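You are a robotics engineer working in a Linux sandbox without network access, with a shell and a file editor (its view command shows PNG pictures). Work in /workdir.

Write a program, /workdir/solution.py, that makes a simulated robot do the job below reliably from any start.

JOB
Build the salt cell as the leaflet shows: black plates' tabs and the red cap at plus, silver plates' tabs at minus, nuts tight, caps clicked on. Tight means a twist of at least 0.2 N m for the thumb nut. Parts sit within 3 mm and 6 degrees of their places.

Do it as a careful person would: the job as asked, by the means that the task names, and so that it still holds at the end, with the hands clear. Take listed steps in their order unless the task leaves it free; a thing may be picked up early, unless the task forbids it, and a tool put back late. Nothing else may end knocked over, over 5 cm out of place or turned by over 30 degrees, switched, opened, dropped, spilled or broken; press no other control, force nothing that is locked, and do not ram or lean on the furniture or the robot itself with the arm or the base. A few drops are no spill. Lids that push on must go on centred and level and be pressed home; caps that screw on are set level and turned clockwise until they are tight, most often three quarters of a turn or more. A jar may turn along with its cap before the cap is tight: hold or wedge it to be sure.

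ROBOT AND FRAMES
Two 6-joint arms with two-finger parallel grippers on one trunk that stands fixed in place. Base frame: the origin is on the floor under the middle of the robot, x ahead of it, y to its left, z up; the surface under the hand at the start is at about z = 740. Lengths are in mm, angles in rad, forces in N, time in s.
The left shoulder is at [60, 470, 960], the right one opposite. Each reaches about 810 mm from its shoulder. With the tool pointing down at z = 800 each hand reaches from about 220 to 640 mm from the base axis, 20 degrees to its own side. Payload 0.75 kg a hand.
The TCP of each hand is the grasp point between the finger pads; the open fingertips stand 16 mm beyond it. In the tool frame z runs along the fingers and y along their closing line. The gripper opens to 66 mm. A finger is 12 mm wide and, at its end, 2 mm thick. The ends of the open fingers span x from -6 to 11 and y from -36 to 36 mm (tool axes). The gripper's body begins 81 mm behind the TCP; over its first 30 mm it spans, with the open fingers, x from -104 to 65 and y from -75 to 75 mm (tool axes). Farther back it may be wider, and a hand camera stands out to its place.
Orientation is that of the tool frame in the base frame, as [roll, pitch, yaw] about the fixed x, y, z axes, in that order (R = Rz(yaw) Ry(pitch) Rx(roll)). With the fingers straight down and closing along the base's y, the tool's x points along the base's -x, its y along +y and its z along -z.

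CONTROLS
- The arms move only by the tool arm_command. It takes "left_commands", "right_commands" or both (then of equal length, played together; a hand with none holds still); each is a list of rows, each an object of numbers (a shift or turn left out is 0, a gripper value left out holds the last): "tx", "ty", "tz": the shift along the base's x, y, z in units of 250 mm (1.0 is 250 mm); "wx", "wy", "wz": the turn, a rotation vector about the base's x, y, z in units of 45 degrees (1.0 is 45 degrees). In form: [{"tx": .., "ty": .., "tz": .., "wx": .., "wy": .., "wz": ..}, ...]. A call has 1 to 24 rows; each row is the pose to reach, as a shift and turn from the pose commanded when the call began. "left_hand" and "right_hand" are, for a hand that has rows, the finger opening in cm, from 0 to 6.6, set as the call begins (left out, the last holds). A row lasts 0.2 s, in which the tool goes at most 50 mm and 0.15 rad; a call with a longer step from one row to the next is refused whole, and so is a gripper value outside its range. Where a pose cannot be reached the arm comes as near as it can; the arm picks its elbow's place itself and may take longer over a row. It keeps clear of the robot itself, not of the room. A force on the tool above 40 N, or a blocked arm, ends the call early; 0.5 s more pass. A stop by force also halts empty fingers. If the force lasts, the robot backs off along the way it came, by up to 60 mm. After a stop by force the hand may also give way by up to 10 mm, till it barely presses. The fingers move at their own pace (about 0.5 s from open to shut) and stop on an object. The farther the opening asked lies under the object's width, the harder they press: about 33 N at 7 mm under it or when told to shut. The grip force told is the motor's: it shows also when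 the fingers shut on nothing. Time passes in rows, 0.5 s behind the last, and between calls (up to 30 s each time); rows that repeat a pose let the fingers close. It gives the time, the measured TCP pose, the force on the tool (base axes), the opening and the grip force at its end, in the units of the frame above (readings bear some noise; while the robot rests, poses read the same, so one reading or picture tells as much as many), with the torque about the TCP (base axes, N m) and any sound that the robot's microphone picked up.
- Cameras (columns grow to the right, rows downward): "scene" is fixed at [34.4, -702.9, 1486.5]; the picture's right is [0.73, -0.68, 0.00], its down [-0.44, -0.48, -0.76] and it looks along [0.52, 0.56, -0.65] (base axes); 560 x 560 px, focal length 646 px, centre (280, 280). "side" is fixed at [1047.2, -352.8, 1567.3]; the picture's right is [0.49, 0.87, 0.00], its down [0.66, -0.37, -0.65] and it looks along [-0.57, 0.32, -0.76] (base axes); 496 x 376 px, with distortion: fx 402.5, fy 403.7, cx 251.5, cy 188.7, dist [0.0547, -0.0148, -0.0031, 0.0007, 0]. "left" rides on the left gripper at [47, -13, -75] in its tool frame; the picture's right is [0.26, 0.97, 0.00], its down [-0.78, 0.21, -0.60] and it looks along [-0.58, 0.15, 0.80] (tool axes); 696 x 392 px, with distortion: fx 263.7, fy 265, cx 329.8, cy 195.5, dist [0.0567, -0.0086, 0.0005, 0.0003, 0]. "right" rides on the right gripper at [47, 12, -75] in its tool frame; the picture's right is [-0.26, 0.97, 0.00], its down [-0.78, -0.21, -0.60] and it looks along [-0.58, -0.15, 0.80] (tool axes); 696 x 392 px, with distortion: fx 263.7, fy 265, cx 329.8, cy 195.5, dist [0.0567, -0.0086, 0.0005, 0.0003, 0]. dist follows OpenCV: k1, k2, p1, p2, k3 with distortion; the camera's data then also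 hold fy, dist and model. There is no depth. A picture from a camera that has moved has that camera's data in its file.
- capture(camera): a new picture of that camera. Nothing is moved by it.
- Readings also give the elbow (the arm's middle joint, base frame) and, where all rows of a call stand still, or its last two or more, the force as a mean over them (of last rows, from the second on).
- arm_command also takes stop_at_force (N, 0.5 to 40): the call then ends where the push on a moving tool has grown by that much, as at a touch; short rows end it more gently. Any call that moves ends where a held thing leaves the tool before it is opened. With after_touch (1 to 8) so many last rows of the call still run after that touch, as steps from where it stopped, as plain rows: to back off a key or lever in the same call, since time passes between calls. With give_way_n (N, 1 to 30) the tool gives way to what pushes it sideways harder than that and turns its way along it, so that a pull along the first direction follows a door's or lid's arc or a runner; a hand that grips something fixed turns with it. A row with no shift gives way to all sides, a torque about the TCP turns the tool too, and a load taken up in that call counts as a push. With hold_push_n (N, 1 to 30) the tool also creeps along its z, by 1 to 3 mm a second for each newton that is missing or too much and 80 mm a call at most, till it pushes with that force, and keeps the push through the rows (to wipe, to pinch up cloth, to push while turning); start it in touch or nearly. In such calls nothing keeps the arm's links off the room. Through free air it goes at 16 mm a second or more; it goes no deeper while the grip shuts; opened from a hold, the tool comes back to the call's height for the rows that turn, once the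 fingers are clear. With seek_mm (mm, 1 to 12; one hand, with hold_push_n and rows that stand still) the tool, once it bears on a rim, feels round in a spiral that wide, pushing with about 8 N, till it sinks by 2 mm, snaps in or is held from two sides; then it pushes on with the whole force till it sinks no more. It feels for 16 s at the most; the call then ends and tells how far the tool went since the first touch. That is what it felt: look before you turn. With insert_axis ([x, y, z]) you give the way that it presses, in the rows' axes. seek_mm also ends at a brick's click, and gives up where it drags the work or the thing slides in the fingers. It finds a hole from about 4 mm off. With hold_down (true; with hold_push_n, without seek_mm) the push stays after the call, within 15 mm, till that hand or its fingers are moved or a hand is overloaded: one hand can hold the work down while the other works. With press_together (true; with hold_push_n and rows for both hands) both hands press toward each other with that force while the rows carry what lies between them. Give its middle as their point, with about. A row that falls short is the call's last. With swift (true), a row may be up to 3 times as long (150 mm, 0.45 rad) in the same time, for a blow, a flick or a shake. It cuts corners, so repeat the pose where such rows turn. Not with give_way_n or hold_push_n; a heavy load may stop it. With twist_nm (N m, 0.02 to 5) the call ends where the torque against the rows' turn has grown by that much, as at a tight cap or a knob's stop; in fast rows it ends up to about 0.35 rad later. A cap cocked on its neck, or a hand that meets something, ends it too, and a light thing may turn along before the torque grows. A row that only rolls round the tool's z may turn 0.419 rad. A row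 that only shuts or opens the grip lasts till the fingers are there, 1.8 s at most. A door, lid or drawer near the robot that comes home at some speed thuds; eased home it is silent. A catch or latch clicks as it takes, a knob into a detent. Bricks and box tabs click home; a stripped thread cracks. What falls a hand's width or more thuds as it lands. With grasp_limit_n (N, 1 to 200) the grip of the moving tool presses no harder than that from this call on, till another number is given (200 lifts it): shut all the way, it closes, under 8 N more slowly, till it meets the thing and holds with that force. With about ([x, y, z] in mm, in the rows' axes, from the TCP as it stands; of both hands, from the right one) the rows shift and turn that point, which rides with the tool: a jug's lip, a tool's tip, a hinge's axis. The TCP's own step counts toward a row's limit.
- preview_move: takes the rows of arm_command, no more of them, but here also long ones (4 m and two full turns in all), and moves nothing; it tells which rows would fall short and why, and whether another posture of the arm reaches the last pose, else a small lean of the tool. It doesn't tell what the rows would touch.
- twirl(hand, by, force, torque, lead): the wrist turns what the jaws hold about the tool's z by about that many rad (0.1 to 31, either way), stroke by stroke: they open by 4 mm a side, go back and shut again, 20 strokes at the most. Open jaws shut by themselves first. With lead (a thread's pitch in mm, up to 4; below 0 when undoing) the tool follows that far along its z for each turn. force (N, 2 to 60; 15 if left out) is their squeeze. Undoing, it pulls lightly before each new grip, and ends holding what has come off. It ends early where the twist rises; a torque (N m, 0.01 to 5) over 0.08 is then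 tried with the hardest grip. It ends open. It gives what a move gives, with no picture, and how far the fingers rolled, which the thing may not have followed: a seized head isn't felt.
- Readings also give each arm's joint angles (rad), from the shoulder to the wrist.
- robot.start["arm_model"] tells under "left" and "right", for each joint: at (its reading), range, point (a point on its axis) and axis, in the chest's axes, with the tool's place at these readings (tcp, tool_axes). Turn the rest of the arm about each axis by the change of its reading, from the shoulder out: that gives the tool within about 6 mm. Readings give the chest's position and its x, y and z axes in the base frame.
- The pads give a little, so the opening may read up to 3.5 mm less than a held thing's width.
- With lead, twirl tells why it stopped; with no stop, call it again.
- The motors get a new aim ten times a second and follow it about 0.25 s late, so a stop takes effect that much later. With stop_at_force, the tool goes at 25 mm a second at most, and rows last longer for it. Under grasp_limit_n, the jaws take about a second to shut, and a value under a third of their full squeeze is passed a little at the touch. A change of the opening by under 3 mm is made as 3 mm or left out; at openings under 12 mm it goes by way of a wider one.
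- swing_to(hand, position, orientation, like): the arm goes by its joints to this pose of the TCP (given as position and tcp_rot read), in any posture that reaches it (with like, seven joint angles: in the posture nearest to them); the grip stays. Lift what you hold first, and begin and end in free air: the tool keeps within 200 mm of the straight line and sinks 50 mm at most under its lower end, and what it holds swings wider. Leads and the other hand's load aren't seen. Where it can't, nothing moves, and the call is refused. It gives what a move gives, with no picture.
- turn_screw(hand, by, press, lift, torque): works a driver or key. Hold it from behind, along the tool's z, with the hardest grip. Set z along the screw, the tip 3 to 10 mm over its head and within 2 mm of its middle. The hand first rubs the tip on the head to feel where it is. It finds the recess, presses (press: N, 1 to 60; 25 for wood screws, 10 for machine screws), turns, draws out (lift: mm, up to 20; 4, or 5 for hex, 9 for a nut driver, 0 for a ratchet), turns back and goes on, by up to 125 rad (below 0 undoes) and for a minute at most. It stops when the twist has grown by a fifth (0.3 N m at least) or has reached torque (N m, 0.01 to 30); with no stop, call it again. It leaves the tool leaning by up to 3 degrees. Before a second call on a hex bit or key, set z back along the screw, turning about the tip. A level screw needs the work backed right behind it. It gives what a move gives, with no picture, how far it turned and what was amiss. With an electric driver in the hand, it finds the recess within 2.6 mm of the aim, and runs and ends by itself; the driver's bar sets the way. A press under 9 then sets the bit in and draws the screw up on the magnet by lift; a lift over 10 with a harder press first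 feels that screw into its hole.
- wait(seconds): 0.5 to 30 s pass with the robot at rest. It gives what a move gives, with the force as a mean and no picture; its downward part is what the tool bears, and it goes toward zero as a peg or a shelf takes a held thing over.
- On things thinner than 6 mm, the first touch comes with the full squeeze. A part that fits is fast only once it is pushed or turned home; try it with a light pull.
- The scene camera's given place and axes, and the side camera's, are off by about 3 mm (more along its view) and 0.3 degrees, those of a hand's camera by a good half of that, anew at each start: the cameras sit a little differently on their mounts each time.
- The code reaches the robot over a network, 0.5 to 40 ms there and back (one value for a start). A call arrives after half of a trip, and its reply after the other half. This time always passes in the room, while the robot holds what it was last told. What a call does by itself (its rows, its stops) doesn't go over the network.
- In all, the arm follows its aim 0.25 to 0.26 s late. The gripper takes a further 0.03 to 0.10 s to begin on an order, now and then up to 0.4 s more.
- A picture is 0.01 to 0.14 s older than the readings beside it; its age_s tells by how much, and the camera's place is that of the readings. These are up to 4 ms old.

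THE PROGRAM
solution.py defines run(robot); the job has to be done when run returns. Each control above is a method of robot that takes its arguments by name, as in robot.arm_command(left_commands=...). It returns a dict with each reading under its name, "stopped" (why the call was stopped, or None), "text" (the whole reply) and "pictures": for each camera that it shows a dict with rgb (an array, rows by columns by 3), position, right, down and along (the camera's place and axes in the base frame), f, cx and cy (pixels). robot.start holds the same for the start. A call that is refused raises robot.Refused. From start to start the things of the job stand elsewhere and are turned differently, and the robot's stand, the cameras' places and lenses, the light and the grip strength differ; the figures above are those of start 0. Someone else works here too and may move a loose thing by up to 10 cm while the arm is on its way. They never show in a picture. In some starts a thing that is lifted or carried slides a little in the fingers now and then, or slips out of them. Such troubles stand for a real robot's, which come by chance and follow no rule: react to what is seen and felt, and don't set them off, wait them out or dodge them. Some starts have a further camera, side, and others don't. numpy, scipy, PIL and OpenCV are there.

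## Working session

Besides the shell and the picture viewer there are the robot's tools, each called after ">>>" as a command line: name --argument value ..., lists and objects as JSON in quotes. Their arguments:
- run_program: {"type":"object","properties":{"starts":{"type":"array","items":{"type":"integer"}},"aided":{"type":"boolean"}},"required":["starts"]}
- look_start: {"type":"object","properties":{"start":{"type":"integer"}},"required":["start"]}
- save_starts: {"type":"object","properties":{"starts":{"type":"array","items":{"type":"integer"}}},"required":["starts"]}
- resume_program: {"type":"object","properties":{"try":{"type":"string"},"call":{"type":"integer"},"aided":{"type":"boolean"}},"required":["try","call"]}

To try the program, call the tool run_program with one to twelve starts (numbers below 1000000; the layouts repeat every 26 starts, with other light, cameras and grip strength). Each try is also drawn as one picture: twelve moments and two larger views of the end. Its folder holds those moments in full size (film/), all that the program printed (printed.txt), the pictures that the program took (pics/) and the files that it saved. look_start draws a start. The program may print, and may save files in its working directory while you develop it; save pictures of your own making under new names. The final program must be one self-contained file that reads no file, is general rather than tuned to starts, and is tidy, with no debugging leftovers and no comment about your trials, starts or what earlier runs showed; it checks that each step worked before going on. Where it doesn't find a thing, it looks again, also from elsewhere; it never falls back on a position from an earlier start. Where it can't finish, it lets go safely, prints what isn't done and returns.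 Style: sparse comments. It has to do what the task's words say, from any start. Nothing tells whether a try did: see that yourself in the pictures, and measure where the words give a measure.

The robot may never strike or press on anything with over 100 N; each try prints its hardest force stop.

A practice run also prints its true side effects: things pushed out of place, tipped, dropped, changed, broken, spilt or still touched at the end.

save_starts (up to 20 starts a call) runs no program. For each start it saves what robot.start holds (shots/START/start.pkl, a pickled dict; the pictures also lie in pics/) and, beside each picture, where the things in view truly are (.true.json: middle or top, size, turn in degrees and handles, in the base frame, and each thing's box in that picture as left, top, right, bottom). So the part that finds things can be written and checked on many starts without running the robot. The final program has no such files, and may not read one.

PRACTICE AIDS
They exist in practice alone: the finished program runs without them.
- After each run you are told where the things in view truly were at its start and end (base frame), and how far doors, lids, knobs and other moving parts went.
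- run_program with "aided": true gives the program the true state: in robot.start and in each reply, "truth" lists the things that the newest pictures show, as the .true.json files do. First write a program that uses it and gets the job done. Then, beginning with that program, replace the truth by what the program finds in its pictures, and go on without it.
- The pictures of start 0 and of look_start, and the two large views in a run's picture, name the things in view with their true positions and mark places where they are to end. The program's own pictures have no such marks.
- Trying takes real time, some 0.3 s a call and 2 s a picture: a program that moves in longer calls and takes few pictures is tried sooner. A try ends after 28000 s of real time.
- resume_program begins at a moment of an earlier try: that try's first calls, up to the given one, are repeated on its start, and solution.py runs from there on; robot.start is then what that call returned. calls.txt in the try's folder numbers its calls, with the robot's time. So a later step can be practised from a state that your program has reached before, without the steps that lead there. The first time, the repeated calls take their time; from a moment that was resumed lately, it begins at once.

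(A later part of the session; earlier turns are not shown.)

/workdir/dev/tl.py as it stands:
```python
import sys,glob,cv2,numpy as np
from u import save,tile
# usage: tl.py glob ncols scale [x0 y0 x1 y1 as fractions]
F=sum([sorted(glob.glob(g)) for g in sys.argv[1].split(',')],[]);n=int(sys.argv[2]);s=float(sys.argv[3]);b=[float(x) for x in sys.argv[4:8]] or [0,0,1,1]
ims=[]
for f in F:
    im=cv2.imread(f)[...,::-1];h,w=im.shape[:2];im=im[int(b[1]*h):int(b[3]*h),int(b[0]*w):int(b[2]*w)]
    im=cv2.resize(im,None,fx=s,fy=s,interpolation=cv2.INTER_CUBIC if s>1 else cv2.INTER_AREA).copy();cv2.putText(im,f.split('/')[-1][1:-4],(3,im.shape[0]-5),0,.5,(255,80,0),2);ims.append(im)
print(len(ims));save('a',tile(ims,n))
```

>>> run_program --starts '[52,53,54,58,60,61,63,66,68,73]' --aided true

```text
start 52: the program ran to its end; ended at 771 s after 403 calls; force stops 0; side effects: none; picture: runs/046_start52/film.png
truly, at the start (base frame, mm): anode plate middle [658.0, 278.0, 755.0], turned 163.0 degrees; spacer ring middle [442.0, 304.0, 744.0], turned -94.0 degrees; spacer ring middle [468.0, -301.0, 744.0], turned 27.0 degrees; cathode plate middle [588.0, -279.0, 755.0], turned -172.0 degrees; spacer ring middle [323.0, -66.0, 744.0], turned 165.0 degrees; spacer ring middle [652.0, -59.0, 744.0], turned 40.0 degrees; anode plate middle [634.0, 201.0, 755.0], turned 163.0 degrees; spacer ring middle [562.0, 433.0, 744.0], turned 125.0 degrees; spacer ring middle [362.0, -323.0, 744.0], turned 5.0 degrees; cathode plate middle [599.0, -358.0, 755.0], turned -172.0 degrees; spacer ring middle [463.0, 146.0, 744.0], turned -97.0 degrees; spacer ring middle [359.0, -393.0, 744.0], turned 49.0 degrees; anode plate middle [611.0, 125.0, 755.0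], turned 163.0 degrees; clamp bar middle [600.0, -439.0, 758.0], turned 8.0 degrees; thumb nut middle [425.0, -116.0, 747.0], turned -53.0 degrees; thumb nut middle [445.0, -197.0, 747.0], turned 143.0 degrees
truly, at the end (base frame, mm): anode plate middle [551.0, -89.0, 777.0], turned -91.0 degrees; spacer ring middle [442.0, 304.0, 744.0], turned -94.0 degrees; spacer ring middle [468.0, -301.0, 744.0], turned 27.0 degrees; cathode plate middle [552.0, -88.0, 771.0], turned -90.0 degrees; spacer ring middle [323.0, -66.0, 744.0], turned 165.0 degrees; spacer ring middle [652.0, -59.0, 744.0], turned 40.0 degrees; anode plate middle [550.0, -88.0, 773.0], turned -90.0 degrees; spacer ring middle [562.0, 433.0, 744.0], turned 125.0 degrees; spacer ring middle [428.0, -363.0, 744.0], turned -8.0 degrees; cathode plate middle [550.0, -87.0, 775.0], turned -90.0 degrees; spacer ring middle [463.0, 146.0, 744.0], turned -97.0 degrees; spacer ring middle [359.0, -393.0, 744.0], turned 49.0 degrees; anode plate middle [550.0, -89.0, 769.0], turned -90.0 degrees; clamp bar middle [551.0, -99.0, 782.0], turned 91.0 degrees; thumb nut middle [428.0, -124.0, 752.0], turned -152.0 degrees; thumb nut middle [439.0, -192.0, 747.0], turned 154.0 degrees
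   38 heard thud
40 TROUBLE the bar slipped out of the fingers
100 TROUBLE inj the silver plate lies face down
105 TROUBLE the silver plate is not where it was
120 TROUBLE the silver plate lies face down
   130 heard thud
132 TROUBLE the silver plate slipped out of the fingers
189 TROUBLE the black plate slipped out of the fingers
241 TROUBLE the silver plate slipped out of the fingers
291 TROUBLE inj no clear way
   309 heard thud
311 TROUBLE the black plate slipped out of the fingers
354 TROUBLE the bar slipped out of the fingers
366 TROUBLE the bar slipped out of the fingers
real 917 cpu 109 pics 102

start 53: the program ran to its end; ended at 734 s after 386 calls; force stops 1, the hardest at 49 N; side effects: none; picture: runs/046_start53/film.png
truly, at the start (base frame, mm): anode plate middle [610.0, 369.0, 755.0], turned -150.0 degrees; spacer ring middle [467.0, 43.0, 744.0], turned -86.0 degrees; spacer ring middle [433.0, -441.0, 744.0], turned -8.0 degrees; cathode plate middle [631.0, -220.0, 755.0], turned 180.0 degrees; spacer ring middle [354.0, 89.0, 744.0], turned -83.0 degrees; spacer ring middle [383.0, -47.0, 744.0], turned 24.0 degrees; anode plate middle [650.0, 300.0, 755.0], turned -150.0 degrees; spacer ring middle [357.0, 202.0, 744.0], turned 12.0 degrees; spacer ring middle [505.0, -369.0, 744.0], turned -164.0 degrees; cathode plate middle [631.0, -300.0, 755.0], turned 180.0 degrees; spacer ring middle [487.0, 207.0, 744.0], turned -178.0 degrees; spacer ring middle [460.0, -124.0, 744.0], turned -111.0 degrees; anode plate middle [691.0, 231.0, 755.0], turned -150.0 degrees; clamp bar middle [620.0, -380.0, 758.0], turned 0.0 degrees; thumb nut middle [385.0, -1.0, 747.0], turned -56.0 degrees; thumb nut middle [435.0, -35.0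, 747.0], turned 47.0 degrees
truly, at the end (base frame, mm): anode plate middle [600.0, -38.0, 777.0], turned -90.0 degrees; spacer ring middle [467.0, 43.0, 744.0], turned -86.0 degrees; spacer ring middle [433.0, -441.0, 744.0], turned -8.0 degrees; cathode plate middle [601.0, -38.0, 771.0], turned -90.0 degrees; spacer ring middle [376.0, 93.0, 744.0], turned -101.0 degrees; spacer ring middle [383.0, -47.0, 744.0], turned 24.0 degrees; anode plate middle [600.0, -38.0, 773.0], turned -90.0 degrees; spacer ring middle [357.0, 202.0, 744.0], turned 12.0 degrees; spacer ring middle [505.0, -369.0, 744.0], turned -164.0 degrees; cathode plate middle [600.0, -39.0, 775.0], turned -90.0 degrees; spacer ring middle [487.0, 207.0, 744.0], turned -178.0 degrees; spacer ring middle [460.0, -124.0, 744.0], turned -111.0 degrees; anode plate middle [600.0, -39.0, 769.0], turned -90.0 degrees; clamp bar middle [600.0, -49.0, 782.0], turned 90.0 degrees; thumb nut middle [385.0, -1.0, 747.0], turned -56.0 degrees; thumb nut middle [435.0, -35.0, 747.0], turned 47.0 degrees
46 TROUBLE the bar slipped out of the fingers
105 TROUBLE inj the silver plate lies face down
121 TROUBLE the silver plate lies face down
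   131 heard thud
133 TROUBLE the silver plate slipped out of the fingers
  STOP 141 stopped in row 1 (right hand): the force on the tool passed its limit at 49 N (the readings are from after the stop); the commanded pose is now the measured one
142 TROUBLE the silver plate was missed
198 TROUBLE the black plate slipped out of the fingers
245 TROUBLE the bar slipped out of the fingers
256 TROUBLE the silver plate slipped out of the fingers
300 TROUBLE inj the black plate lies face down
315 TROUBLE the black plate lies face down
327 TROUBLE the black plate slipped out of the fingers
real 905 cpu 114 pics 101

start 54: the program ran to its end; ended at 675 s after 355 calls; force stops 1, the hardest at 55 N; side effects: none; picture: runs/046_start54/film.png
truly, at the start (base frame, mm): anode plate middle [573.0, 328.0, 755.0], turned 173.0 degrees; spacer ring middle [422.0, 269.0, 744.0], turned -46.0 degrees; spacer ring middle [353.0, -261.0, 744.0], turned -154.0 degrees; cathode plate middle [563.0, -314.0, 755.0], turned -177.0 degrees; spacer ring middle [343.0, 131.0, 744.0], turned -126.0 degrees; spacer ring middle [454.0, -277.0, 744.0], turned 137.0 degrees; anode plate middle [564.0, 249.0, 755.0], turned 173.0 degrees; spacer ring middle [309.0, 174.0, 744.0], turned -76.0 degrees; spacer ring middle [401.0, -491.0, 744.0], turned 56.0 degrees; cathode plate middle [567.0, -394.0, 755.0], turned -177.0 degrees; spacer ring middle [694.0, 234.0, 744.0], turned 113.0 degrees; spacer ring middle [428.0, -65.0, 744.0], turned 1.0 degrees; anode plate middle [555.0, 169.0, 755.0], turned 173.0 degrees; clamp bar middle [560.0, -475.0, 758.0], turned 3.0 degrees; thumb nut middle [380.0, -20.0, 747.0], turned -163.0 degrees; thumb nut middle [446.0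, -194.0, 747.0], turned -115.0 degrees
truly, at the end (base frame, mm): anode plate middle [549.0, -88.0, 777.0], turned -91.0 degrees; spacer ring middle [422.0, 269.0, 744.0], turned -46.0 degrees; spacer ring middle [353.0, -261.0, 744.0], turned -154.0 degrees; cathode plate middle [549.0, -88.0, 771.0], turned -90.0 degrees; spacer ring middle [343.0, 131.0, 744.0], turned -126.0 degrees; spacer ring middle [454.0, -277.0, 744.0], turned 137.0 degrees; anode plate middle [550.0, -88.0, 773.0], turned -91.0 degrees; spacer ring middle [309.0, 174.0, 744.0], turned -76.0 degrees; spacer ring middle [401.0, -491.0, 744.0], turned 56.0 degrees; cathode plate middle [550.0, -88.0, 775.0], turned -90.0 degrees; spacer ring middle [694.0, 234.0, 744.0], turned 113.0 degrees; spacer ring middle [428.0, -65.0, 744.0], turned 1.0 degrees; anode plate middle [550.0, -89.0, 769.0], turned -90.0 degrees; clamp bar middle [550.0, -99.0, 782.0], turned -90.0 degrees; thumb nut middle [380.0, -20.0, 747.0], turned -163.0 degrees; thumb nut middle [446.0, -194.0, 747.0], turned -115.0 degrees
   38 heard thud
40 TROUBLE the bar slipped out of the fingers
103 TROUBLE inj the silver plate lies face down
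115 TROUBLE the silver plate slipped out of the fingers
130 TROUBLE the silver plate lies face down
  STOP 137 stopped in row 1 (right hand): the force on the tool passed its limit at 55 N (the readings are from after the stop); the commanded pose is now the measured one
139 TROUBLE the silver plate was missed
183 TROUBLE the black plate slipped out of the fingers
223 TROUBLE the silver plate slipped out of the fingers
246 TROUBLE the silver plate slipped out of the fingers
278 TROUBLE inj the black plate lies face down
290 TROUBLE the black plate slipped out of the fingers
305 TROUBLE the black plate lies face down
real 832 cpu 100 pics 93

start 58: the program ran to its end; ended at 870 s after 426 calls; force stops 0; side effects: none; picture: runs/046_start58/film.png
truly, at the start (base frame, mm): anode plate middle [687.0, 325.0, 755.0], turned 157.0 degrees; spacer ring middle [380.0, 361.0, 744.0], turned 149.0 degrees; spacer ring middle [669.0, -282.0, 744.0], turned 80.0 degrees; cathode plate middle [542.0, -260.0, 755.0], turned -174.0 degrees; spacer ring middle [469.0, 300.0, 744.0], turned 7.0 degrees; spacer ring middle [357.0, -263.0, 744.0], turned 38.0 degrees; anode plate middle [656.0, 251.0, 755.0], turned 157.0 degrees; spacer ring middle [449.0, 350.0, 744.0], turned -120.0 degrees; spacer ring middle [333.0, -70.0, 744.0], turned -131.0 degrees; cathode plate middle [550.0, -339.0, 755.0], turned -174.0 degrees; spacer ring middle [480.0, 240.0, 744.0], turned 160.0 degrees; spacer ring middle [466.0, -175.0, 744.0], turned -7.0 degrees; anode plate middle [625.0, 177.0, 755.0], turned 157.0 degrees; clamp bar middle [547.0, -420.0, 758.0], turned 6.0 degrees; thumb nut middle [419.0, -28.0, 747.0], turned 92.0 degrees; thumb nut middle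 [456.0, -124.0, 747.0], turned 137.0 degrees
truly, at the end (base frame, mm): anode plate middle [599.0, -38.0, 777.0], turned -90.0 degrees; spacer ring middle [380.0, 361.0, 744.0], turned 149.0 degrees; spacer ring middle [669.0, -282.0, 744.0], turned 80.0 degrees; cathode plate middle [600.0, -39.0, 771.0], turned -90.0 degrees; spacer ring middle [469.0, 300.0, 744.0], turned 7.0 degrees; spacer ring middle [358.0, -264.0, 744.0], turned 39.0 degrees; anode plate middle [600.0, -39.0, 773.0], turned -90.0 degrees; spacer ring middle [449.0, 350.0, 744.0], turned -120.0 degrees; spacer ring middle [333.0, -70.0, 744.0], turned -131.0 degrees; cathode plate middle [600.0, -39.0, 775.0], turned -90.0 degrees; spacer ring middle [480.0, 240.0, 744.0], turned 160.0 degrees; spacer ring middle [466.0, -175.0, 744.0], turned -7.0 degrees; anode plate middle [600.0, -39.0, 769.0], turned -91.0 degrees; clamp bar middle [600.0, -50.0, 782.0], turned -90.0 degrees; thumb nut middle [414.0, -33.0, 750.0], turned 100.0 degrees; thumb nut middle [456.0, -124.0, 747.0], turned 137.0 degrees
101 TROUBLE the black plate slipped out of the fingers
  STOP 140 stopped in row 4 (right hand): the held thing left the tool; the commanded pose is now the measured one
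140 TROUBLE inj the silver plate slipped out of the fingers
175 TROUBLE the black plate slipped out of the fingers
   216 heard thud
218 TROUBLE the silver plate slipped out of the fingers
227 TROUBLE the silver plate was missed
238 TROUBLE the silver plate was missed
  STOP 245 stopped in row 5 (right hand): the held thing left the tool; the commanded pose is now the measured one
245 TROUBLE the silver plate slipped out of the fingers
268 TROUBLE the silver plate slipped out of the fingers
317 TROUBLE inj the black plate lies face down
329 TROUBLE the black plate slipped out of the fingers
346 TROUBLE the black plate lies face down
393 TROUBLE the bar slipped out of the fingers
404 TROUBLE the bar slipped out of the fingers
real 993 cpu 135 pics 111

start 60: the program ran to its end; ended at 268 s after 119 calls; force stops 0; side effects: sc plate4 is still touched; picture: runs/046_start60/film.png
truly, at the start (base frame, mm): anode plate middle [662.0, 304.0, 755.0], turned 169.0 degrees; spacer ring middle [446.0, 279.0, 744.0], turned -170.0 degrees; spacer ring middle [399.0, -202.0, 744.0], turned 156.0 degrees; cathode plate middle [577.0, -295.0, 755.0], turned -180.0 degrees; spacer ring middle [395.0, 218.0, 744.0], turned 75.0 degrees; spacer ring middle [357.0, -24.0, 744.0], turned -125.0 degrees; anode plate middle [647.0, 225.0, 755.0], turned 169.0 degrees; spacer ring middle [464.0, -75.0, 744.0], turned -164.0 degrees; spacer ring middle [402.0, -415.0, 744.0], turned 164.0 degrees; cathode plate middle [577.0, -375.0, 755.0], turned -180.0 degrees; spacer ring middle [461.0, 367.0, 744.0], turned -133.0 degrees; spacer ring middle [356.0, -356.0, 744.0], turned 78.0 degrees; anode plate middle [631.0, 147.0, 755.0], turned 169.0 degrees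; clamp bar middle [566.0, -455.0, 758.0], turned 0.0 degrees; thumb nut middle [385.0, 20.0, 747.0], turned -9.0 degrees; thumb nut middle [432.0, -268.0, 747.0], turned 124.0 degrees
truly, at the end (base frame, mm): 
39 TROUBLE the bar slipped out of the fingers
118 TROUBLE the black plate does not go on
118 TROUBLE there is no place for the black plate
118 TROUBLE there is no place for the black plate
118 TROUBLE there is no place for the black plate
118 TROUBLE there is no place for the black plate
118 TROUBLE there is no place for the black plate
118 TROUBLE there is no place for the black plate
118 TROUBLE there is no place for the black plate
118 TROUBLE there is no place for the black plate
118 TROUBLE there is no place for the black plate
118 TROUBLE there is no place for the black plate
Stopped, since there is no place for the black plate. Not done: black plate, silver plate, black plate, silver plate, black plate, bar
real 425 cpu 73 pics 38

start 61: the program ran to its end; ended at 670 s after 356 calls; force stops 0; side effects: none; picture: runs/046_start61/film.png
truly, at the start (base frame, mm): anode plate middle [599.0, 345.0, 755.0], turned 156.0 degrees; spacer ring middle [338.0, 20.0, 744.0], turned 115.0 degrees; spacer ring middle [351.0, -320.0, 744.0], turned 10.0 degrees; cathode plate middle [581.0, -270.0, 755.0], turned 180.0 degrees; spacer ring middle [395.0, 184.0, 744.0], turned 65.0 degrees; spacer ring middle [371.0, -443.0, 744.0], turned 179.0 degrees; anode plate middle [566.0, 271.0, 755.0], turned 156.0 degrees; spacer ring middle [382.0, 230.0, 744.0], turned 169.0 degrees; spacer ring middle [528.0, -547.0, 744.0], turned -57.0 degrees; cathode plate middle [581.0, -350.0, 755.0], turned 180.0 degrees; spacer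 ring middle [641.0, 94.0, 744.0], turned -16.0 degrees; spacer ring middle [418.0, -179.0, 744.0], turned -144.0 degrees; anode plate middle [534.0, 198.0, 755.0], turned 156.0 degrees; clamp bar middle [570.0, -430.0, 758.0], turned 0.0 degrees; thumb nut middle [414.0, -104.0, 747.0], turned -18.0 degrees; thumb nut middle [360.0, -156.0, 747.0], turned 171.0 degrees
truly, at the end (base frame, mm): anode plate middle [550.0, -88.0, 777.0], turned -90.0 degrees; spacer ring middle [247.0, 7.0, 744.0], turned 115.0 degrees; spacer ring middle [351.0, -320.0, 744.0], turned 10.0 degrees; cathode plate middle [550.0, -89.0, 771.0], turned -90.0 degrees; spacer ring middle [395.0, 184.0, 744.0], turned 65.0 degrees; spacer ring middle [371.0, -443.0, 744.0], turned 179.0 degrees; anode plate middle [551.0, -88.0, 773.0], turned -90.0 degrees; spacer ring middle [382.0, 230.0, 744.0], turned 169.0 degrees; spacer ring middle [528.0, -547.0, 744.0], turned -57.0 degrees; cathode plate middle [551.0, -88.0, 775.0], turned -90.0 degrees; spacer ring middle [641.0, 94.0, 744.0], turned -16.0 degrees; spacer ring middle [418.0, -179.0, 744.0], turned -144.0 degrees; anode plate middle [550.0, -89.0, 769.0], turned -90.0 degrees; clamp bar middle [551.0, -99.0, 782.0], turned 90.0 degrees; thumb nut middle [414.0, -104.0, 747.0], turned -18.0 degrees; thumb nut middle [360.0, -156.0, 747.0], turned 171.0 degrees
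34 TROUBLE the ring is not where it was
58 TROUBLE the black plate slipped out of the fingers
103 TROUBLE inj the silver plate lies face down
120 TROUBLE the silver plate lies face down
   130 heard thud
132 TROUBLE the silver plate slipped out of the fingers
144 TROUBLE the silver plate slipped out of the fingers
200 TROUBLE the black plate slipped out of the fingers
274 TROUBLE inj the black plate lies face down
   285 heard thud
287 TROUBLE the black plate slipped out of the fingers
302 TROUBLE the black plate lies face down
real 819 cpu 92 pics 94

start 63: the program crashed; ended at 745 s after 351 calls; force stops 0; side effects: none; picture: runs/046_start63/film.png
truly, at the start (base frame, mm): anode plate middle [559.0, 236.0, 755.0], turned 177.0 degrees; spacer ring middle [660.0, -203.0, 744.0], turned 85.0 degrees; spacer ring middle [416.0, 43.0, 744.0], turned 60.0 degrees; cathode plate middle [557.0, -399.0, 755.0], turned 166.0 degrees; spacer ring middle [262.0, -57.0, 744.0], turned -122.0 degrees; spacer ring middle [397.0, -175.0, 744.0], turned 123.0 degrees; anode plate middle [555.0, 156.0, 755.0], turned 177.0 degrees; spacer ring middle [371.0, 49.0, 744.0], turned -147.0 degrees; spacer ring middle [439.0, -208.0, 744.0], turned -19.0 degrees; cathode plate middle [537.0, -477.0, 755.0], turned 166.0 degrees; spacer ring middle [331.0, -127.0, 744.0], turned 60.0 degrees; spacer ring middle [400.0, -123.0, 744.0], turned -86.0 degrees; anode plate middle [551.0, 76.0, 755.0], turned 177.0 degrees; clamp bar middle [507.0, -552.0, 758.0], turned -14.0 degrees; thumb nut middle [338.0, -48.0, 747.0], turned 162.0 degrees; thumb nut middle [338.0, -210.0, 747.0], turned -15.0 degrees
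truly, at the end (base frame, mm): anode plate middle [549.0, -190.0, 773.0], turned -90.0 degrees; spacer ring middle [660.0, -203.0, 744.0], turned 85.0 degrees; spacer ring middle [416.0, 43.0, 744.0], turned 60.0 degrees; cathode plate middle [549.0, -189.0, 771.0], turned -90.0 degrees; spacer ring middle [262.0, -57.0, 744.0], turned -122.0 degrees; spacer ring middle [397.0, -175.0, 744.0], turned 123.0 degrees; anode plate middle [513.0, 121.0, 751.0], turned -92.0 degrees; spacer ring middle [371.0, 49.0, 744.0], turned -147.0 degrees; spacer ring middle [439.0, -208.0, 744.0], turned -19.0 degrees; cathode plate middle [549.0, -189.0, 775.0], turned -90.0 degrees; spacer ring middle [331.0, -127.0, 744.0], turned 60.0 degrees; spacer ring middle [400.0, -123.0, 744.0], turned -86.0 degrees; anode plate middle [549.0, -190.0, 769.0], turned -90.0 degrees; clamp bar middle [363.0, 127.0, 744.0], turned 46.0 degrees; thumb nut middle [338.0, -48.0, 747.0], turned 162.0 degrees; thumb nut middle [338.0, -210.0, 747.0], turned -15.0 degrees
   70 heard thud
72 TROUBLE the bar slipped out of the fingers
134 TROUBLE inj the silver plate lies face down
   144 heard thud
146 TROUBLE the silver plate slipped out of the fingers
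161 TROUBLE the silver plate lies face down
173 TROUBLE the silver plate slipped out of the fingers
217 TROUBLE the black plate slipped out of the fingers
246 TROUBLE the hand does not get down to the black plate
251 TROUBLE the hand does not get down to the black plate
256 TROUBLE the hand does not get down to the black plate
273 TROUBLE the hand does not get down to the black plate
278 TROUBLE the hand does not get down to the black plate
283 TROUBLE the hand does not get down to the black plate
329 TROUBLE the silver plate slipped out of the fingers
Traceback (most recent call last):
  File "solution.py", line 2157, in run
    _run(rb)
    ~~~~^^^^
  File "solution.py", line 1989, in run
    builder.fit(*left[0])
    ~~~~~~~~~~~^^^^^^^^^^
  File "solution.py", line 2110, in fit
    p=min(b.world.loose(kind),key=lambda p:abs(p.place[1]))
ValueError: min() iterable argument is empty

start 66: the program ran to its end; ended at 731 s after 394 calls; force stops 0; side effects: none; picture: runs/046_start66/film.png
truly, at the start (base frame, mm): anode plate middle [580.0, 279.0, 755.0], turned 169.0 degrees; spacer ring middle [447.0, -299.0, 744.0], turned 156.0 degrees; spacer ring middle [520.0, -492.0, 744.0], turned -111.0 degrees; cathode plate middle [625.0, -322.0, 755.0], turned -177.0 degrees; spacer ring middle [373.0, 60.0, 744.0], turned 84.0 degrees; spacer ring middle [664.0, -83.0, 744.0], turned 55.0 degrees; anode plate middle [565.0, 200.0, 755.0], turned 169.0 degrees; spacer ring middle [397.0, 124.0, 744.0], turned 173.0 degrees; spacer ring middle [419.0, -479.0, 744.0], turned -68.0 degrees; cathode plate middle [629.0, -402.0, 755.0], turned -177.0 degrees; spacer ring middle [422.0, 169.0, 744.0], turned 91.0 degrees; spacer ring middle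 [412.0, -372.0, 744.0], turned 58.0 degrees; anode plate middle [550.0, 122.0, 755.0], turned 169.0 degrees; clamp bar middle [621.0, -482.0, 758.0], turned 3.0 degrees; thumb nut middle [439.0, -130.0, 747.0], turned -99.0 degrees; thumb nut middle [384.0, -48.0, 747.0], turned 136.0 degrees
truly, at the end (base frame, mm): anode plate middle [551.0, -138.0, 777.0], turned -90.0 degrees; spacer ring middle [447.0, -299.0, 744.0], turned 156.0 degrees; spacer ring middle [520.0, -492.0, 744.0], turned -111.0 degrees; cathode plate middle [550.0, -138.0, 771.0], turned -90.0 degrees; spacer ring middle [361.0, 76.0, 744.0], turned 90.0 degrees; anode plate middle [551.0, -138.0, 773.0], turned -91.0 degrees; spacer ring middle [397.0, 124.0, 744.0], turned 173.0 degrees; spacer ring middle [419.0, -479.0, 744.0], turned -68.0 degrees; cathode plate middle [551.0, -138.0, 775.0], turned -90.0 degrees; spacer ring middle [422.0, 169.0, 744.0], turned 91.0 degrees; spacer ring middle [412.0, -372.0, 744.0], turned 58.0 degrees; anode plate middle [551.0, -138.0, 769.0], turned -90.0 degrees; clamp bar middle [550.0, -150.0, 782.0], turned 90.0 degrees; thumb nut middle [439.0, -130.0, 747.0], turned -99.0 degrees; thumb nut middle [384.0, -48.0, 747.0], turned 136.0 degrees; red terminal cap middle [358.0, -22.0, 748.0], turned -10.0 degrees
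55 TROUBLE the black plate slipped out of the fingers
101 TROUBLE inj the silver plate lies face down
116 TROUBLE the silver plate lies face down
  STOP 126 stopped in row 5 (right hand): the held thing left the tool; the commanded pose is now the measured one
126 TROUBLE the silver plate slipped out of the fingers
138 TROUBLE the silver plate slipped out of the fingers
150 TROUBLE the silver plate slipped out of the fingers
196 TROUBLE the black plate slipped out of the fingers
248 TROUBLE the silver plate slipped out of the fingers
260 TROUBLE the silver plate slipped out of the fingers
  STOP 270 stopped in row 4 (left hand): the held thing left the tool; the commanded pose is now the measured one
270 TROUBLE the silver plate slipped out of the fingers
317 TROUBLE inj the black plate lies face down
329 TROUBLE the black plate slipped out of the fingers
344 TROUBLE the black plate lies face down
real 863 cpu 102 pics 100

start 68: the program ran to its end; ended at 711 s after 365 calls; force stops 0; side effects: none; picture: runs/046_start68/film.png
truly, at the start (base frame, mm): anode plate middle [592.0, 325.0, 755.0], turned -170.0 degrees; spacer ring middle [257.0, 164.0, 744.0], turned -157.0 degrees; spacer ring middle [310.0, -337.0, 744.0], turned 31.0 degrees; cathode plate middle [581.0, -270.0, 755.0], turned 180.0 degrees; spacer ring middle [413.0, 173.0, 744.0], turned 8.0 degrees; spacer ring middle [673.0, -502.0, 744.0], turned 3.0 degrees; anode plate middle [606.0, 247.0, 755.0], turned -170.0 degrees; spacer ring middle [387.0, 38.0, 744.0], turned 173.0 degrees; spacer ring middle [350.0, -232.0, 744.0], turned 69.0 degrees; cathode plate middle [581.0, -350.0, 755.0], turned 180.0 degrees; spacer ring middle [451.0, 175.0, 744.0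], turned 173.0 degrees; spacer ring middle [331.0, -49.0, 744.0], turned -103.0 degrees; anode plate middle [619.0, 168.0, 755.0], turned -170.0 degrees; clamp bar middle [570.0, -430.0, 758.0], turned 0.0 degrees; thumb nut middle [397.0, -86.0, 747.0], turned 101.0 degrees; thumb nut middle [441.0, -252.0, 747.0], turned -111.0 degrees
truly, at the end (base frame, mm): anode plate middle [549.0, -89.0, 777.0], turned -90.0 degrees; spacer ring middle [257.0, 164.0, 744.0], turned -157.0 degrees; spacer ring middle [310.0, -337.0, 744.0], turned 31.0 degrees; cathode plate middle [549.0, -89.0, 775.0], turned -90.0 degrees; spacer ring middle [411.0, 174.0, 744.0], turned 12.0 degrees; spacer ring middle [673.0, -502.0, 744.0], turned 3.0 degrees; anode plate middle [549.0, -89.0, 773.0], turned -90.0 degrees; spacer ring middle [387.0, 38.0, 744.0], turned 173.0 degrees; spacer ring middle [350.0, -232.0, 744.0], turned 69.0 degrees; cathode plate middle [549.0, -89.0, 771.0], turned -89.0 degrees; spacer ring middle [451.0, 173.0, 744.0], turned 174.0 degrees; spacer ring middle [331.0, -49.0, 744.0], turned -103.0 degrees; anode plate middle [549.0, -90.0, 769.0], turned -90.0 degrees; clamp bar middle [550.0, -100.0, 782.0], turned 90.0 degrees; thumb nut middle [397.0, -86.0, 747.0], turned 101.0 degrees; thumb nut middle [441.0, -252.0, 747.0], turned -111.0 degrees
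72 TROUBLE the black plate slipped out of the fingers
117 TROUBLE inj the silver plate lies face down
131 TROUBLE the silver plate slipped out of the fingers
146 TROUBLE the silver plate lies face down
178 TROUBLE the black plate slipped out of the fingers
212 TROUBLE the silver plate is not where it was
   224 heard thud
226 TROUBLE the silver plate slipped out of the fingers
262 TROUBLE inj the black plate lies face down
274 TROUBLE the black plate slipped out of the fingers
289 TROUBLE the black plate lies face down
333 TROUBLE the bar slipped out of the fingers
real 850 cpu 103 pics 98

start 73: the program ran to its end; ended at 781 s after 417 calls; force stops 0; side effects: none; picture: runs/046_start73/film.png
truly, at the start (base frame, mm): anode plate middle [600.0, 255.0, 755.0], turned 179.0 degrees; spacer ring middle [654.0, -141.0, 744.0], turned 19.0 degrees; spacer ring middle [352.0, -294.0, 744.0], turned -133.0 degrees; cathode plate middle [593.0, -336.0, 755.0], turned 178.0 degrees; spacer ring middle [370.0, 198.0, 744.0], turned 149.0 degrees; spacer ring middle [686.0, -207.0, 744.0], turned 15.0 degrees; anode plate middle [598.0, 175.0, 755.0], turned 179.0 degrees; spacer ring middle [463.0, 139.0, 744.0], turned -80.0 degrees; spacer ring middle [393.0, -314.0, 744.0], turned 81.0 degrees; cathode plate middle [591.0, -416.0, 755.0], turned 178.0 degrees; spacer ring middle [608.0, 353.0, 744.0], turned 97.0 degrees; spacer ring middle [734.0, -497.0, 744.0], turned 103.0 degrees; anode plate middle [596.0, 95.0, 755.0], turned 179.0 degrees; clamp bar middle [578.0, -496.0, 758.0], turned -2.0 degrees; thumb nut middle [424.0, -110.0, 747.0], turned 72.0 degrees; thumb nut middle [417.0, -207.0, 747.0], turned -159.0 degrees
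truly, at the end (base frame, mm): anode plate middle [549.0, -138.0, 777.0], turned -90.0 degrees; spacer ring middle [654.0, -141.0, 744.0], turned 19.0 degrees; spacer ring middle [352.0, -294.0, 744.0], turned -133.0 degrees; cathode plate middle [549.0, -139.0, 771.0], turned -90.0 degrees; spacer ring middle [370.0, 198.0, 744.0], turned 149.0 degrees; spacer ring middle [686.0, -207.0, 744.0], turned 15.0 degrees; anode plate middle [549.0, -138.0, 773.0], turned -90.0 degrees; spacer ring middle [459.0, 168.0, 744.0], turned -100.0 degrees; spacer ring middle [393.0, -314.0, 744.0], turned 81.0 degrees; cathode plate middle [549.0, -138.0, 775.0], turned -90.0 degrees; spacer ring middle [608.0, 353.0, 744.0], turned 97.0 degrees; spacer ring middle [734.0, -497.0, 744.0], turned 103.0 degrees; anode plate middle [549.0, -139.0, 769.0], turned -90.0 degrees; clamp bar middle [548.0, -150.0, 782.0], turned 90.0 degrees; thumb nut middle [424.0, -110.0, 747.0], turned 72.0 degrees; thumb nut middle [417.0, -207.0, 747.0], turned -159.0 degrees
75 TROUBLE the black plate slipped out of the fingers
120 TROUBLE inj the silver plate lies face down
132 TROUBLE the silver plate slipped out of the fingers
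144 TROUBLE the silver plate slipped out of the fingers
159 TROUBLE the silver plate lies face down
191 TROUBLE the black plate slipped out of the fingers
245 TROUBLE the silver plate slipped out of the fingers
257 TROUBLE the silver plate slipped out of the fingers
303 TROUBLE inj the black plate lies face down
316 TROUBLE the black plate slipped out of the fingers
331 TROUBLE the black plate lies face down
   371 heard thud
373 TROUBLE the bar slipped out of the fingers
385 TROUBLE the bar slipped out of the fingers
real 924 cpu 112 pics 108
```

```bash
cd /workdir/dev; sed -n '/survey/,$p' ../runs/046_start60/log.txt | cut -c1-170 | head -50; echo; sed -n '/^ 217 /,$p' ../runs/046_start63/log.txt | grep -v "low\| on \|ways" | cut -c1-140 | head -70
```

```text
  30   90 p13 survey [ 549.4  -102.19  740.14] []
  30   90 p13 PICK right bar [ 564. -457.  754.] -> [290. 140. 740.] cost 7.9 tilt 12 under
  33   97 p14 down -0.4 [-0.82 -0.12 -0.44]
  35  100 p14 held 27.2 [-0.97  0.   -0.42 -0.    0.08 -0.  ]
  36  104 p14 DROP bar [ 552. -148.  856.] 10
  39  108 p14 TROUBLE the bar slipped out of the fingers
  41  110 p15 det bar 0.49 0.88 [ 544. -262.  756.]
  41  110 p15 PICK right bar [ 544. -262.  756.] -> [290. 140. 740.] cost 10.8 tilt 49 under
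  44  120 p16 down -0.0 [-0.32  0.03 -0.02]
  46  123 p16 held 26.8 [ 0.75 -0.   -0.35 -0.    0.14  0.  ]
  52  133 p18 PICK left black plate [621. 136. 754.] -> [290. 143. 748.] cost 1.6 tilt 28 top
  58  157 p19 ways black plate [  0.   -15.42   0.   -15.49]
  59  159 p19 down 1.2 [ 0.8  -0.64  1.23]
  61  162 p19 held 49.0 [-2.12 -0.    0.76  0.   -0.45 -0.  ]
  67  172 p21 PICK right black plate [290. 143. 748.] -> [ 550. -102.  768.] cost 1.2 tilt 28 top
  71  184 p22 ways black plate [  0.   -14.34   0.   -14.22]
  72  186 p22 down -0.7 [-0.31  0.04 -0.72]
  74  189 p22 held 49.2 [-0.55  0.   -0.82  0.   -0.16  0.  ]
  80  197 p25 poke 0 [ 1.63  2.16 -0.19  1.49  2.06  3.63] [1.62 1.97 0.27 1.65 1.95 2.29] [0. 0.] 0.96
  83  200 p26 poke 1 [1.75 0.3  0.13 2.28 0.21 4.01] [1.54 0.17 0.25 2.05 0.15 2.4 ] [-0.65 -0.78] 0.97
  86  204 p27 poke 2 [1.   0.08 0.08 1.43 0.   3.7 ] [1.06 0.18 0.41 1.59 0.15 2.43] [-1.37 -0.85] 0.97
  89  207 p28 poke 3 [ 0.26 -0.19  0.4   0.6  -0.27  4.19] [ 0.27 -0.19  0.65  0.59 -0.23  3.06] [-1.9  -0.91] 0.97
  94  212 p30 poke 4 [0.13 1.49 0.07 0.45 1.4  3.85] [-0.01  1.14  0.25  0.33  1.12  2.48] [-2.07 -0.83] 0.96
  97  215 p31 poke 5 [0.94 0.17 0.07 1.5  0.07 3.97] [0.86 0.17 0.26 1.43 0.14 2.57] [-2.14 -1.28] 0.97
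 100  219 p32 poke 6 [-0.93 -0.86  0.08 -0.59 -0.95  3.85] [-0.93 -0.93  0.31 -0.55 -0.96  2.47] [-2.6  -1.34] 0.97
 103  223 p33 poke 7 [0.14 0.97 0.05 0.42 0.88 3.86] [0.14 1.01 0.35 0.44 0.98 2.39] [-2.3  -0.96] 1.0
 108  227 p35 poke 8 [-0.32  0.37  0.21  0.06  0.27  4.27] [-0.42  0.46  0.38  0.01  0.43  2.64] [-2.42 -1.36] 1.0
 111  231 p36 poke 9 [ 0.43 -0.68 -0.03  1.11 -0.77  3.9 ] [ 0.48 -0.86  0.24  1.18 -0.89  2.51] [-2.33 -1.54] 0.98
 114  234 p37 poke 10 [-0.89  0.41  0.21 -0.54  0.31  4.25] [-0.92  0.37  0.36 -0.47  0.34  2.59] [-2.67 -1.19] 0.97
 117  238 p38 poke 11 [ 0.43 -0.03  0.31  1.06 -0.12  4.17] [0.3  0.03 0.4  0.9  0.01 2.52] [-2.39 -1.33] 0.96
 118  239 p38 TROUBLE the black plate does not go on
 118  239 p38 TROUBLE there is no place for the black plate
 118  239 p38 TROUBLE there is no place for the black plate
 118  239 p38 TROUBLE there is no place for the black plate
 118  239 p38 TROUBLE there is no place for the black plate
 118  239 p38 TROUBLE there is no place for the black plate
 118  239 p38 TROUBLE there is no place for the black plate
 118  239 p38 TROUBLE there is no place for the black plate
 118  239 p38 TROUBLE there is no place for the black plate
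 118  239 p38 TROUBLE there is no place for the black plate
 118  239 p38 TROUBLE there is no place for the black plate

 217  477 p61 TROUBLE the black plate slipped out of the fingers
 241  535 p73 PICK left black plate [557. 228. 754.] -> [269. 162. 748.] cost 1.4 tilt 20 top
 245  543 p74 down 6.2 [ 4.46 -2.27  5.76]
 246  544 p74 TROUBLE the hand does not get down to the black plate
 246  544 p74 PICK left black plate [557. 228. 754.] -> [269. 162. 748.] cost 3.6 tilt 42 top
 250  552 p75 down 6.5 [ 4.63 -3.04  5.74]
 251  553 p75 TROUBLE the hand does not get down to the black plate
 251  553 p75 PICK left black plate [557. 228. 754.] -> [269. 162. 748.] cost 5.5 tilt 20 top
 255  561 p76 down 6.4 [ 3.5  -1.32  5.78]
 256  562 p76 TROUBLE the hand does not get down to the black plate
 256  562 p76 PICK left bar [269. 162. 740.] -> [370. 120. 740.] cost 0.4 tilt 35 top
 259  570 p77 down 0.2 [-0.97 -0.33  0.23]
 261  573 p77 held 27.1 [ 0.26  0.    0.38 -0.   -0.02  0.  ]
 267  581 p79 PICK left black plate [557. 228. 754.] -> [371. 121. 748.] cost 1.1 tilt 22 under
 272  592 p80 down 6.1 [ 3.85 -2.94  5.49]
 273  593 p80 TROUBLE the hand does not get down to the black plate
 273  593 p80 PICK left black plate [557. 228. 754.] -> [371. 121. 748.] cost 1.1 tilt 49 under
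 277  600 p81 down 5.9 [ 4.52 -0.2   5.94]
 278  602 p81 TROUBLE the hand does not get down to the black plate
 278  602 p81 PICK left black plate [557. 228. 754.] -> [371. 121. 748.] cost 3.7 tilt 0 under
 282  612 p82 down 6.5 [ 3.   -1.45  5.76]
 283  613 p82 TROUBLE the hand does not get down to the black plate
 283  613 p82 PICK left black plate [557. 228. 754.] -> [371. 121. 748.] cost 4.0 tilt 36 under
 287  622 p83 down 3.5 [ 2.18 -0.68  2.99]
 289  625 p83 held 49.1 [ 1.87  0.    0.28 -0.    0.22 -0.  ]
 295  632 p85 PICK right black plate [371. 122. 748.] -> [ 552. -209.  773.] cost 1.9 tilt 28 top
 301  655 p86 down 0.1 [ 1.55 -0.27  0.12]
 303  658 p86 held 49.1 [-2.32 -0.   -0.55 -0.   -0.31 -0.  ]
 311  673 p89 poke 0 [ 1.09  3.75 -0.25  0.99  3.65  3.7 ] [0.94 3.37 0.18 1.19 3.34 2.28] [0. 0.] 0.97
 314  676 p90 poke 1 [-0.49 -0.28 -9.28 -0.63 -0.33 -6.5 ] [-0.47  0.1  -9.09 -0.54  0.07 -7.02] [-0.43 -1.2 ] 0.98
 320  684 p91 confirm black plate 98 0.89 [-0.39 -0.35 31.83]
 320  684 p91 PICK right silver plate [ 504. -571.  749.] -> [371. 122. 748.] cost 6.0 tilt 31 under
 323  692 p92 down 0.9 [0.19 0.54 0.86]
 325  695 p92 held 49.1 [-0.23  0.44  1.   -0.    0.03 -0.  ]
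 326  697 p92 DROP silver plate [ 489. -570.  827.] -80
 329  700 p92 TROUBLE the silver plate slipped out of the fingers
 331  704 p93 det silver plate 0.47 0.99 [ 486. -571.  749.]
 331  704 p93 PICK right silver plate [ 486. -571.  749.] -> [ 553. -209.  774.] cost 10.8 tilt 37 top
 336  724 p94 down -0.2 [ 0.17 -1.12 -0.23]
 338  727 p94 held 48.6 [-0.64  0.11 -0.99 -0.   -0.04  0.  ]
 345  738 p97 poke 0 [-0.17 -0.64 -9.92 -0.1  -0.69 -6.91] [-0.18 -0.23 -9.77 -0.2  -0.28 -6.93] [0. 0.] 0.76
 351  745 p98 confirm silver plate 110 0.97 [-0.18  0.88 34.05]
```

```bash
cd /workdir/dev; python tl.py '../runs/046_start60/d02[345]_v.jpg,../runs/046_start60/d03[058]_v.jpg,../runs/046_start63/d06[2-4]_v.jpg,../runs/046_start63/d07[1-3]_v.jpg' 3 0.9
```

```text
12
```

View /workdir/v/a.png

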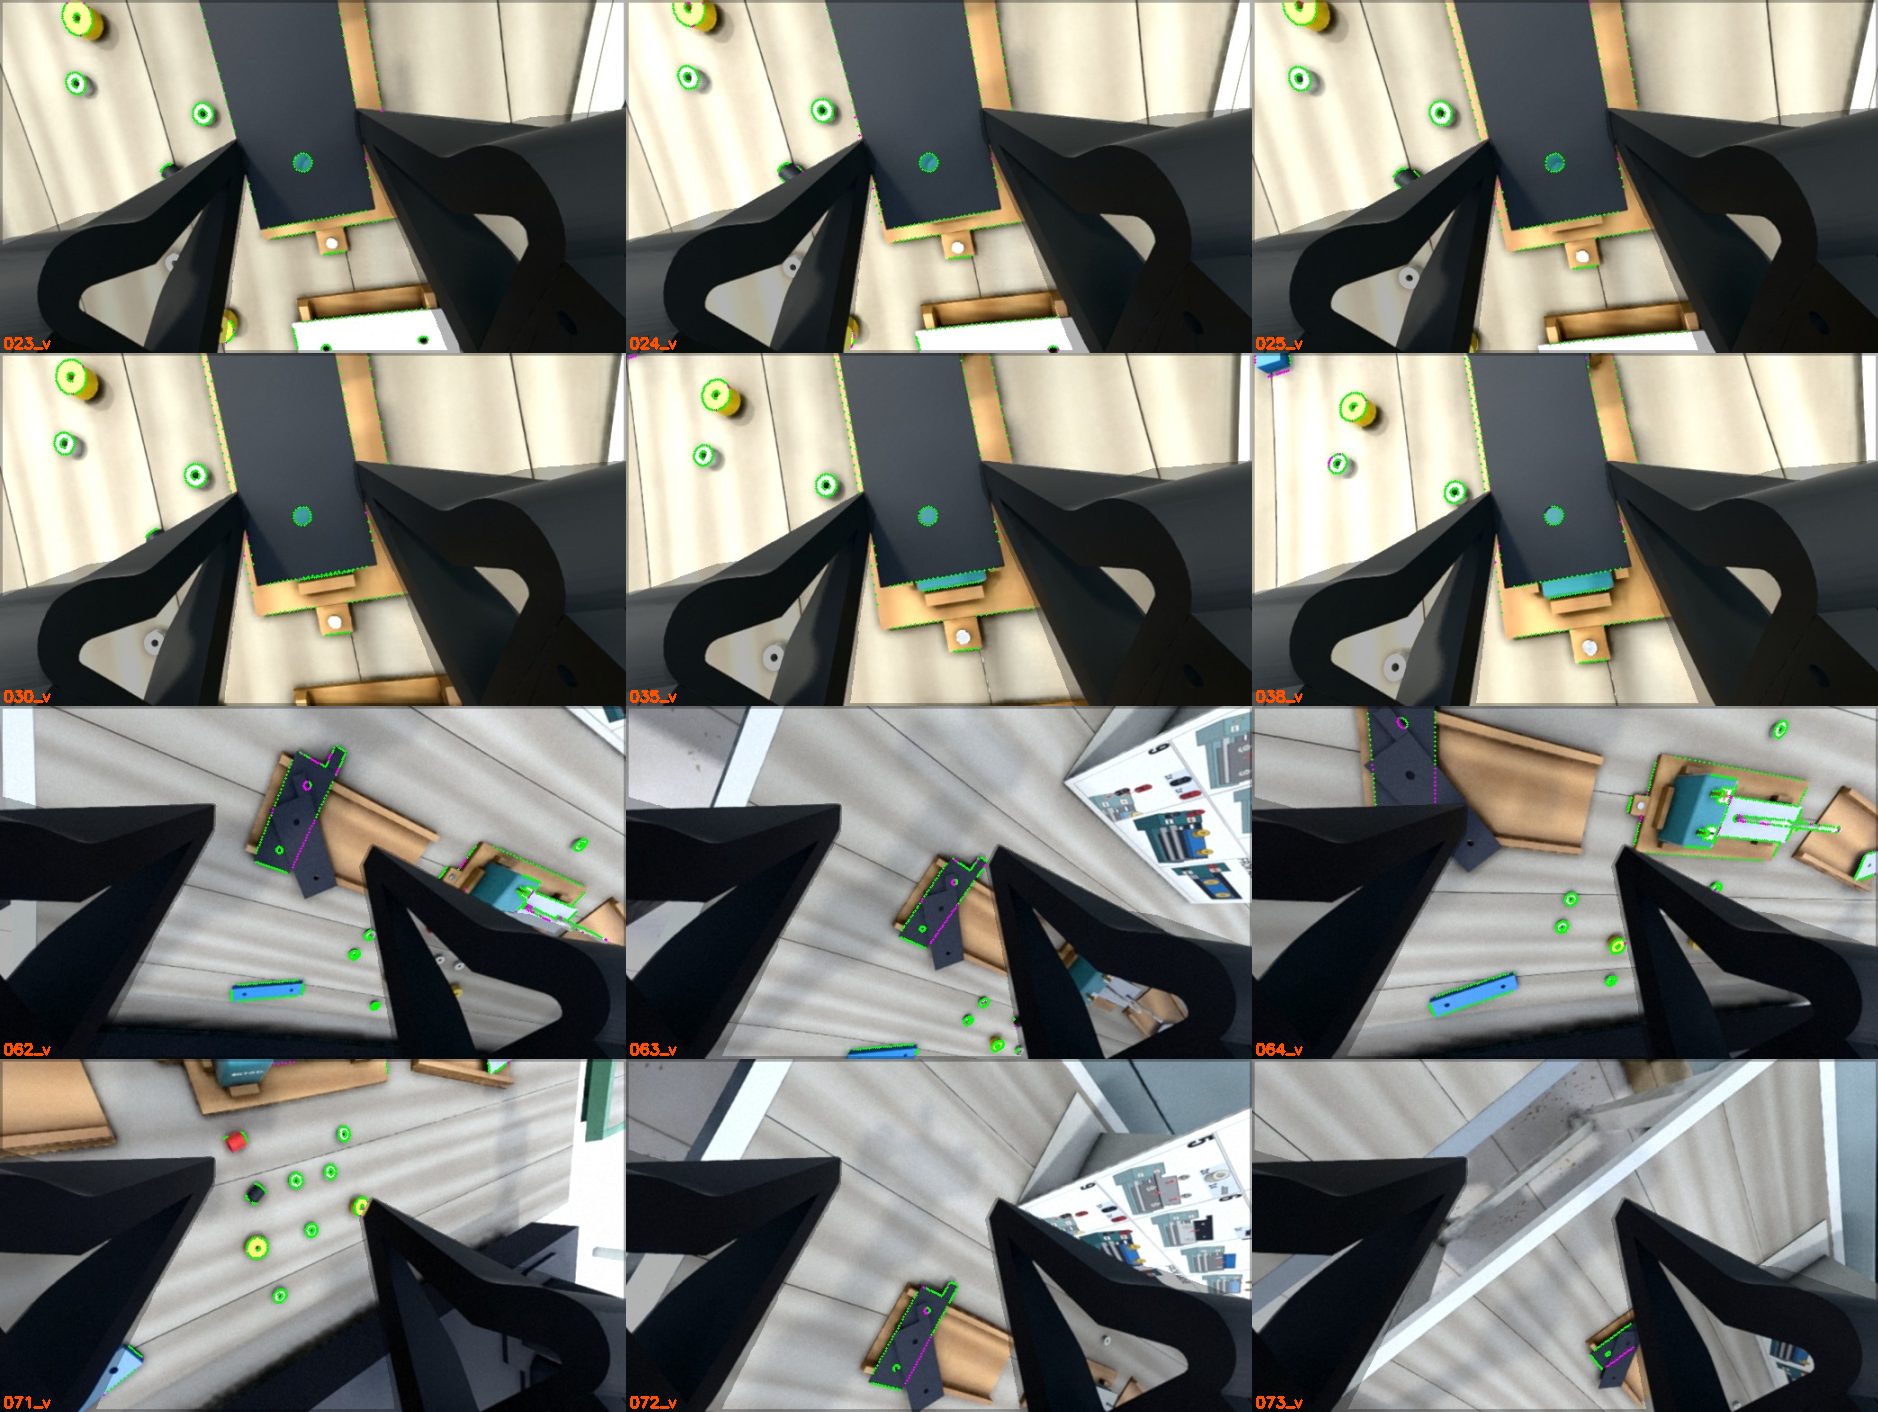

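```bash
cd /workdir/dev; python tl.py '../runs/046_start60/d00[5-7]_v.jpg,../runs/046_start60/d01[25]_v.jpg,../runs/046_start60/d02[5]_v.jpg' 2 1.4; ls ../runs/046_start60/film; cat ../runs/046_start60/printed.txt | head -5
```

```text
6
00_0s.png
01_25s.png
02_42s.png
03_67s.png
04_82s.png
05_104s.png
06_117s.png
07_148s.png
08_167s.png
09_204s.png
10_227s.png
11_268s.png
39 TROUBLE the bar slipped out of the fingers
118 TROUBLE the black plate does not go on
118 TROUBLE there is no place for the black plate
118 TROUBLE there is no place for the black plate
118 TROUBLE there is no place for the black plate
```

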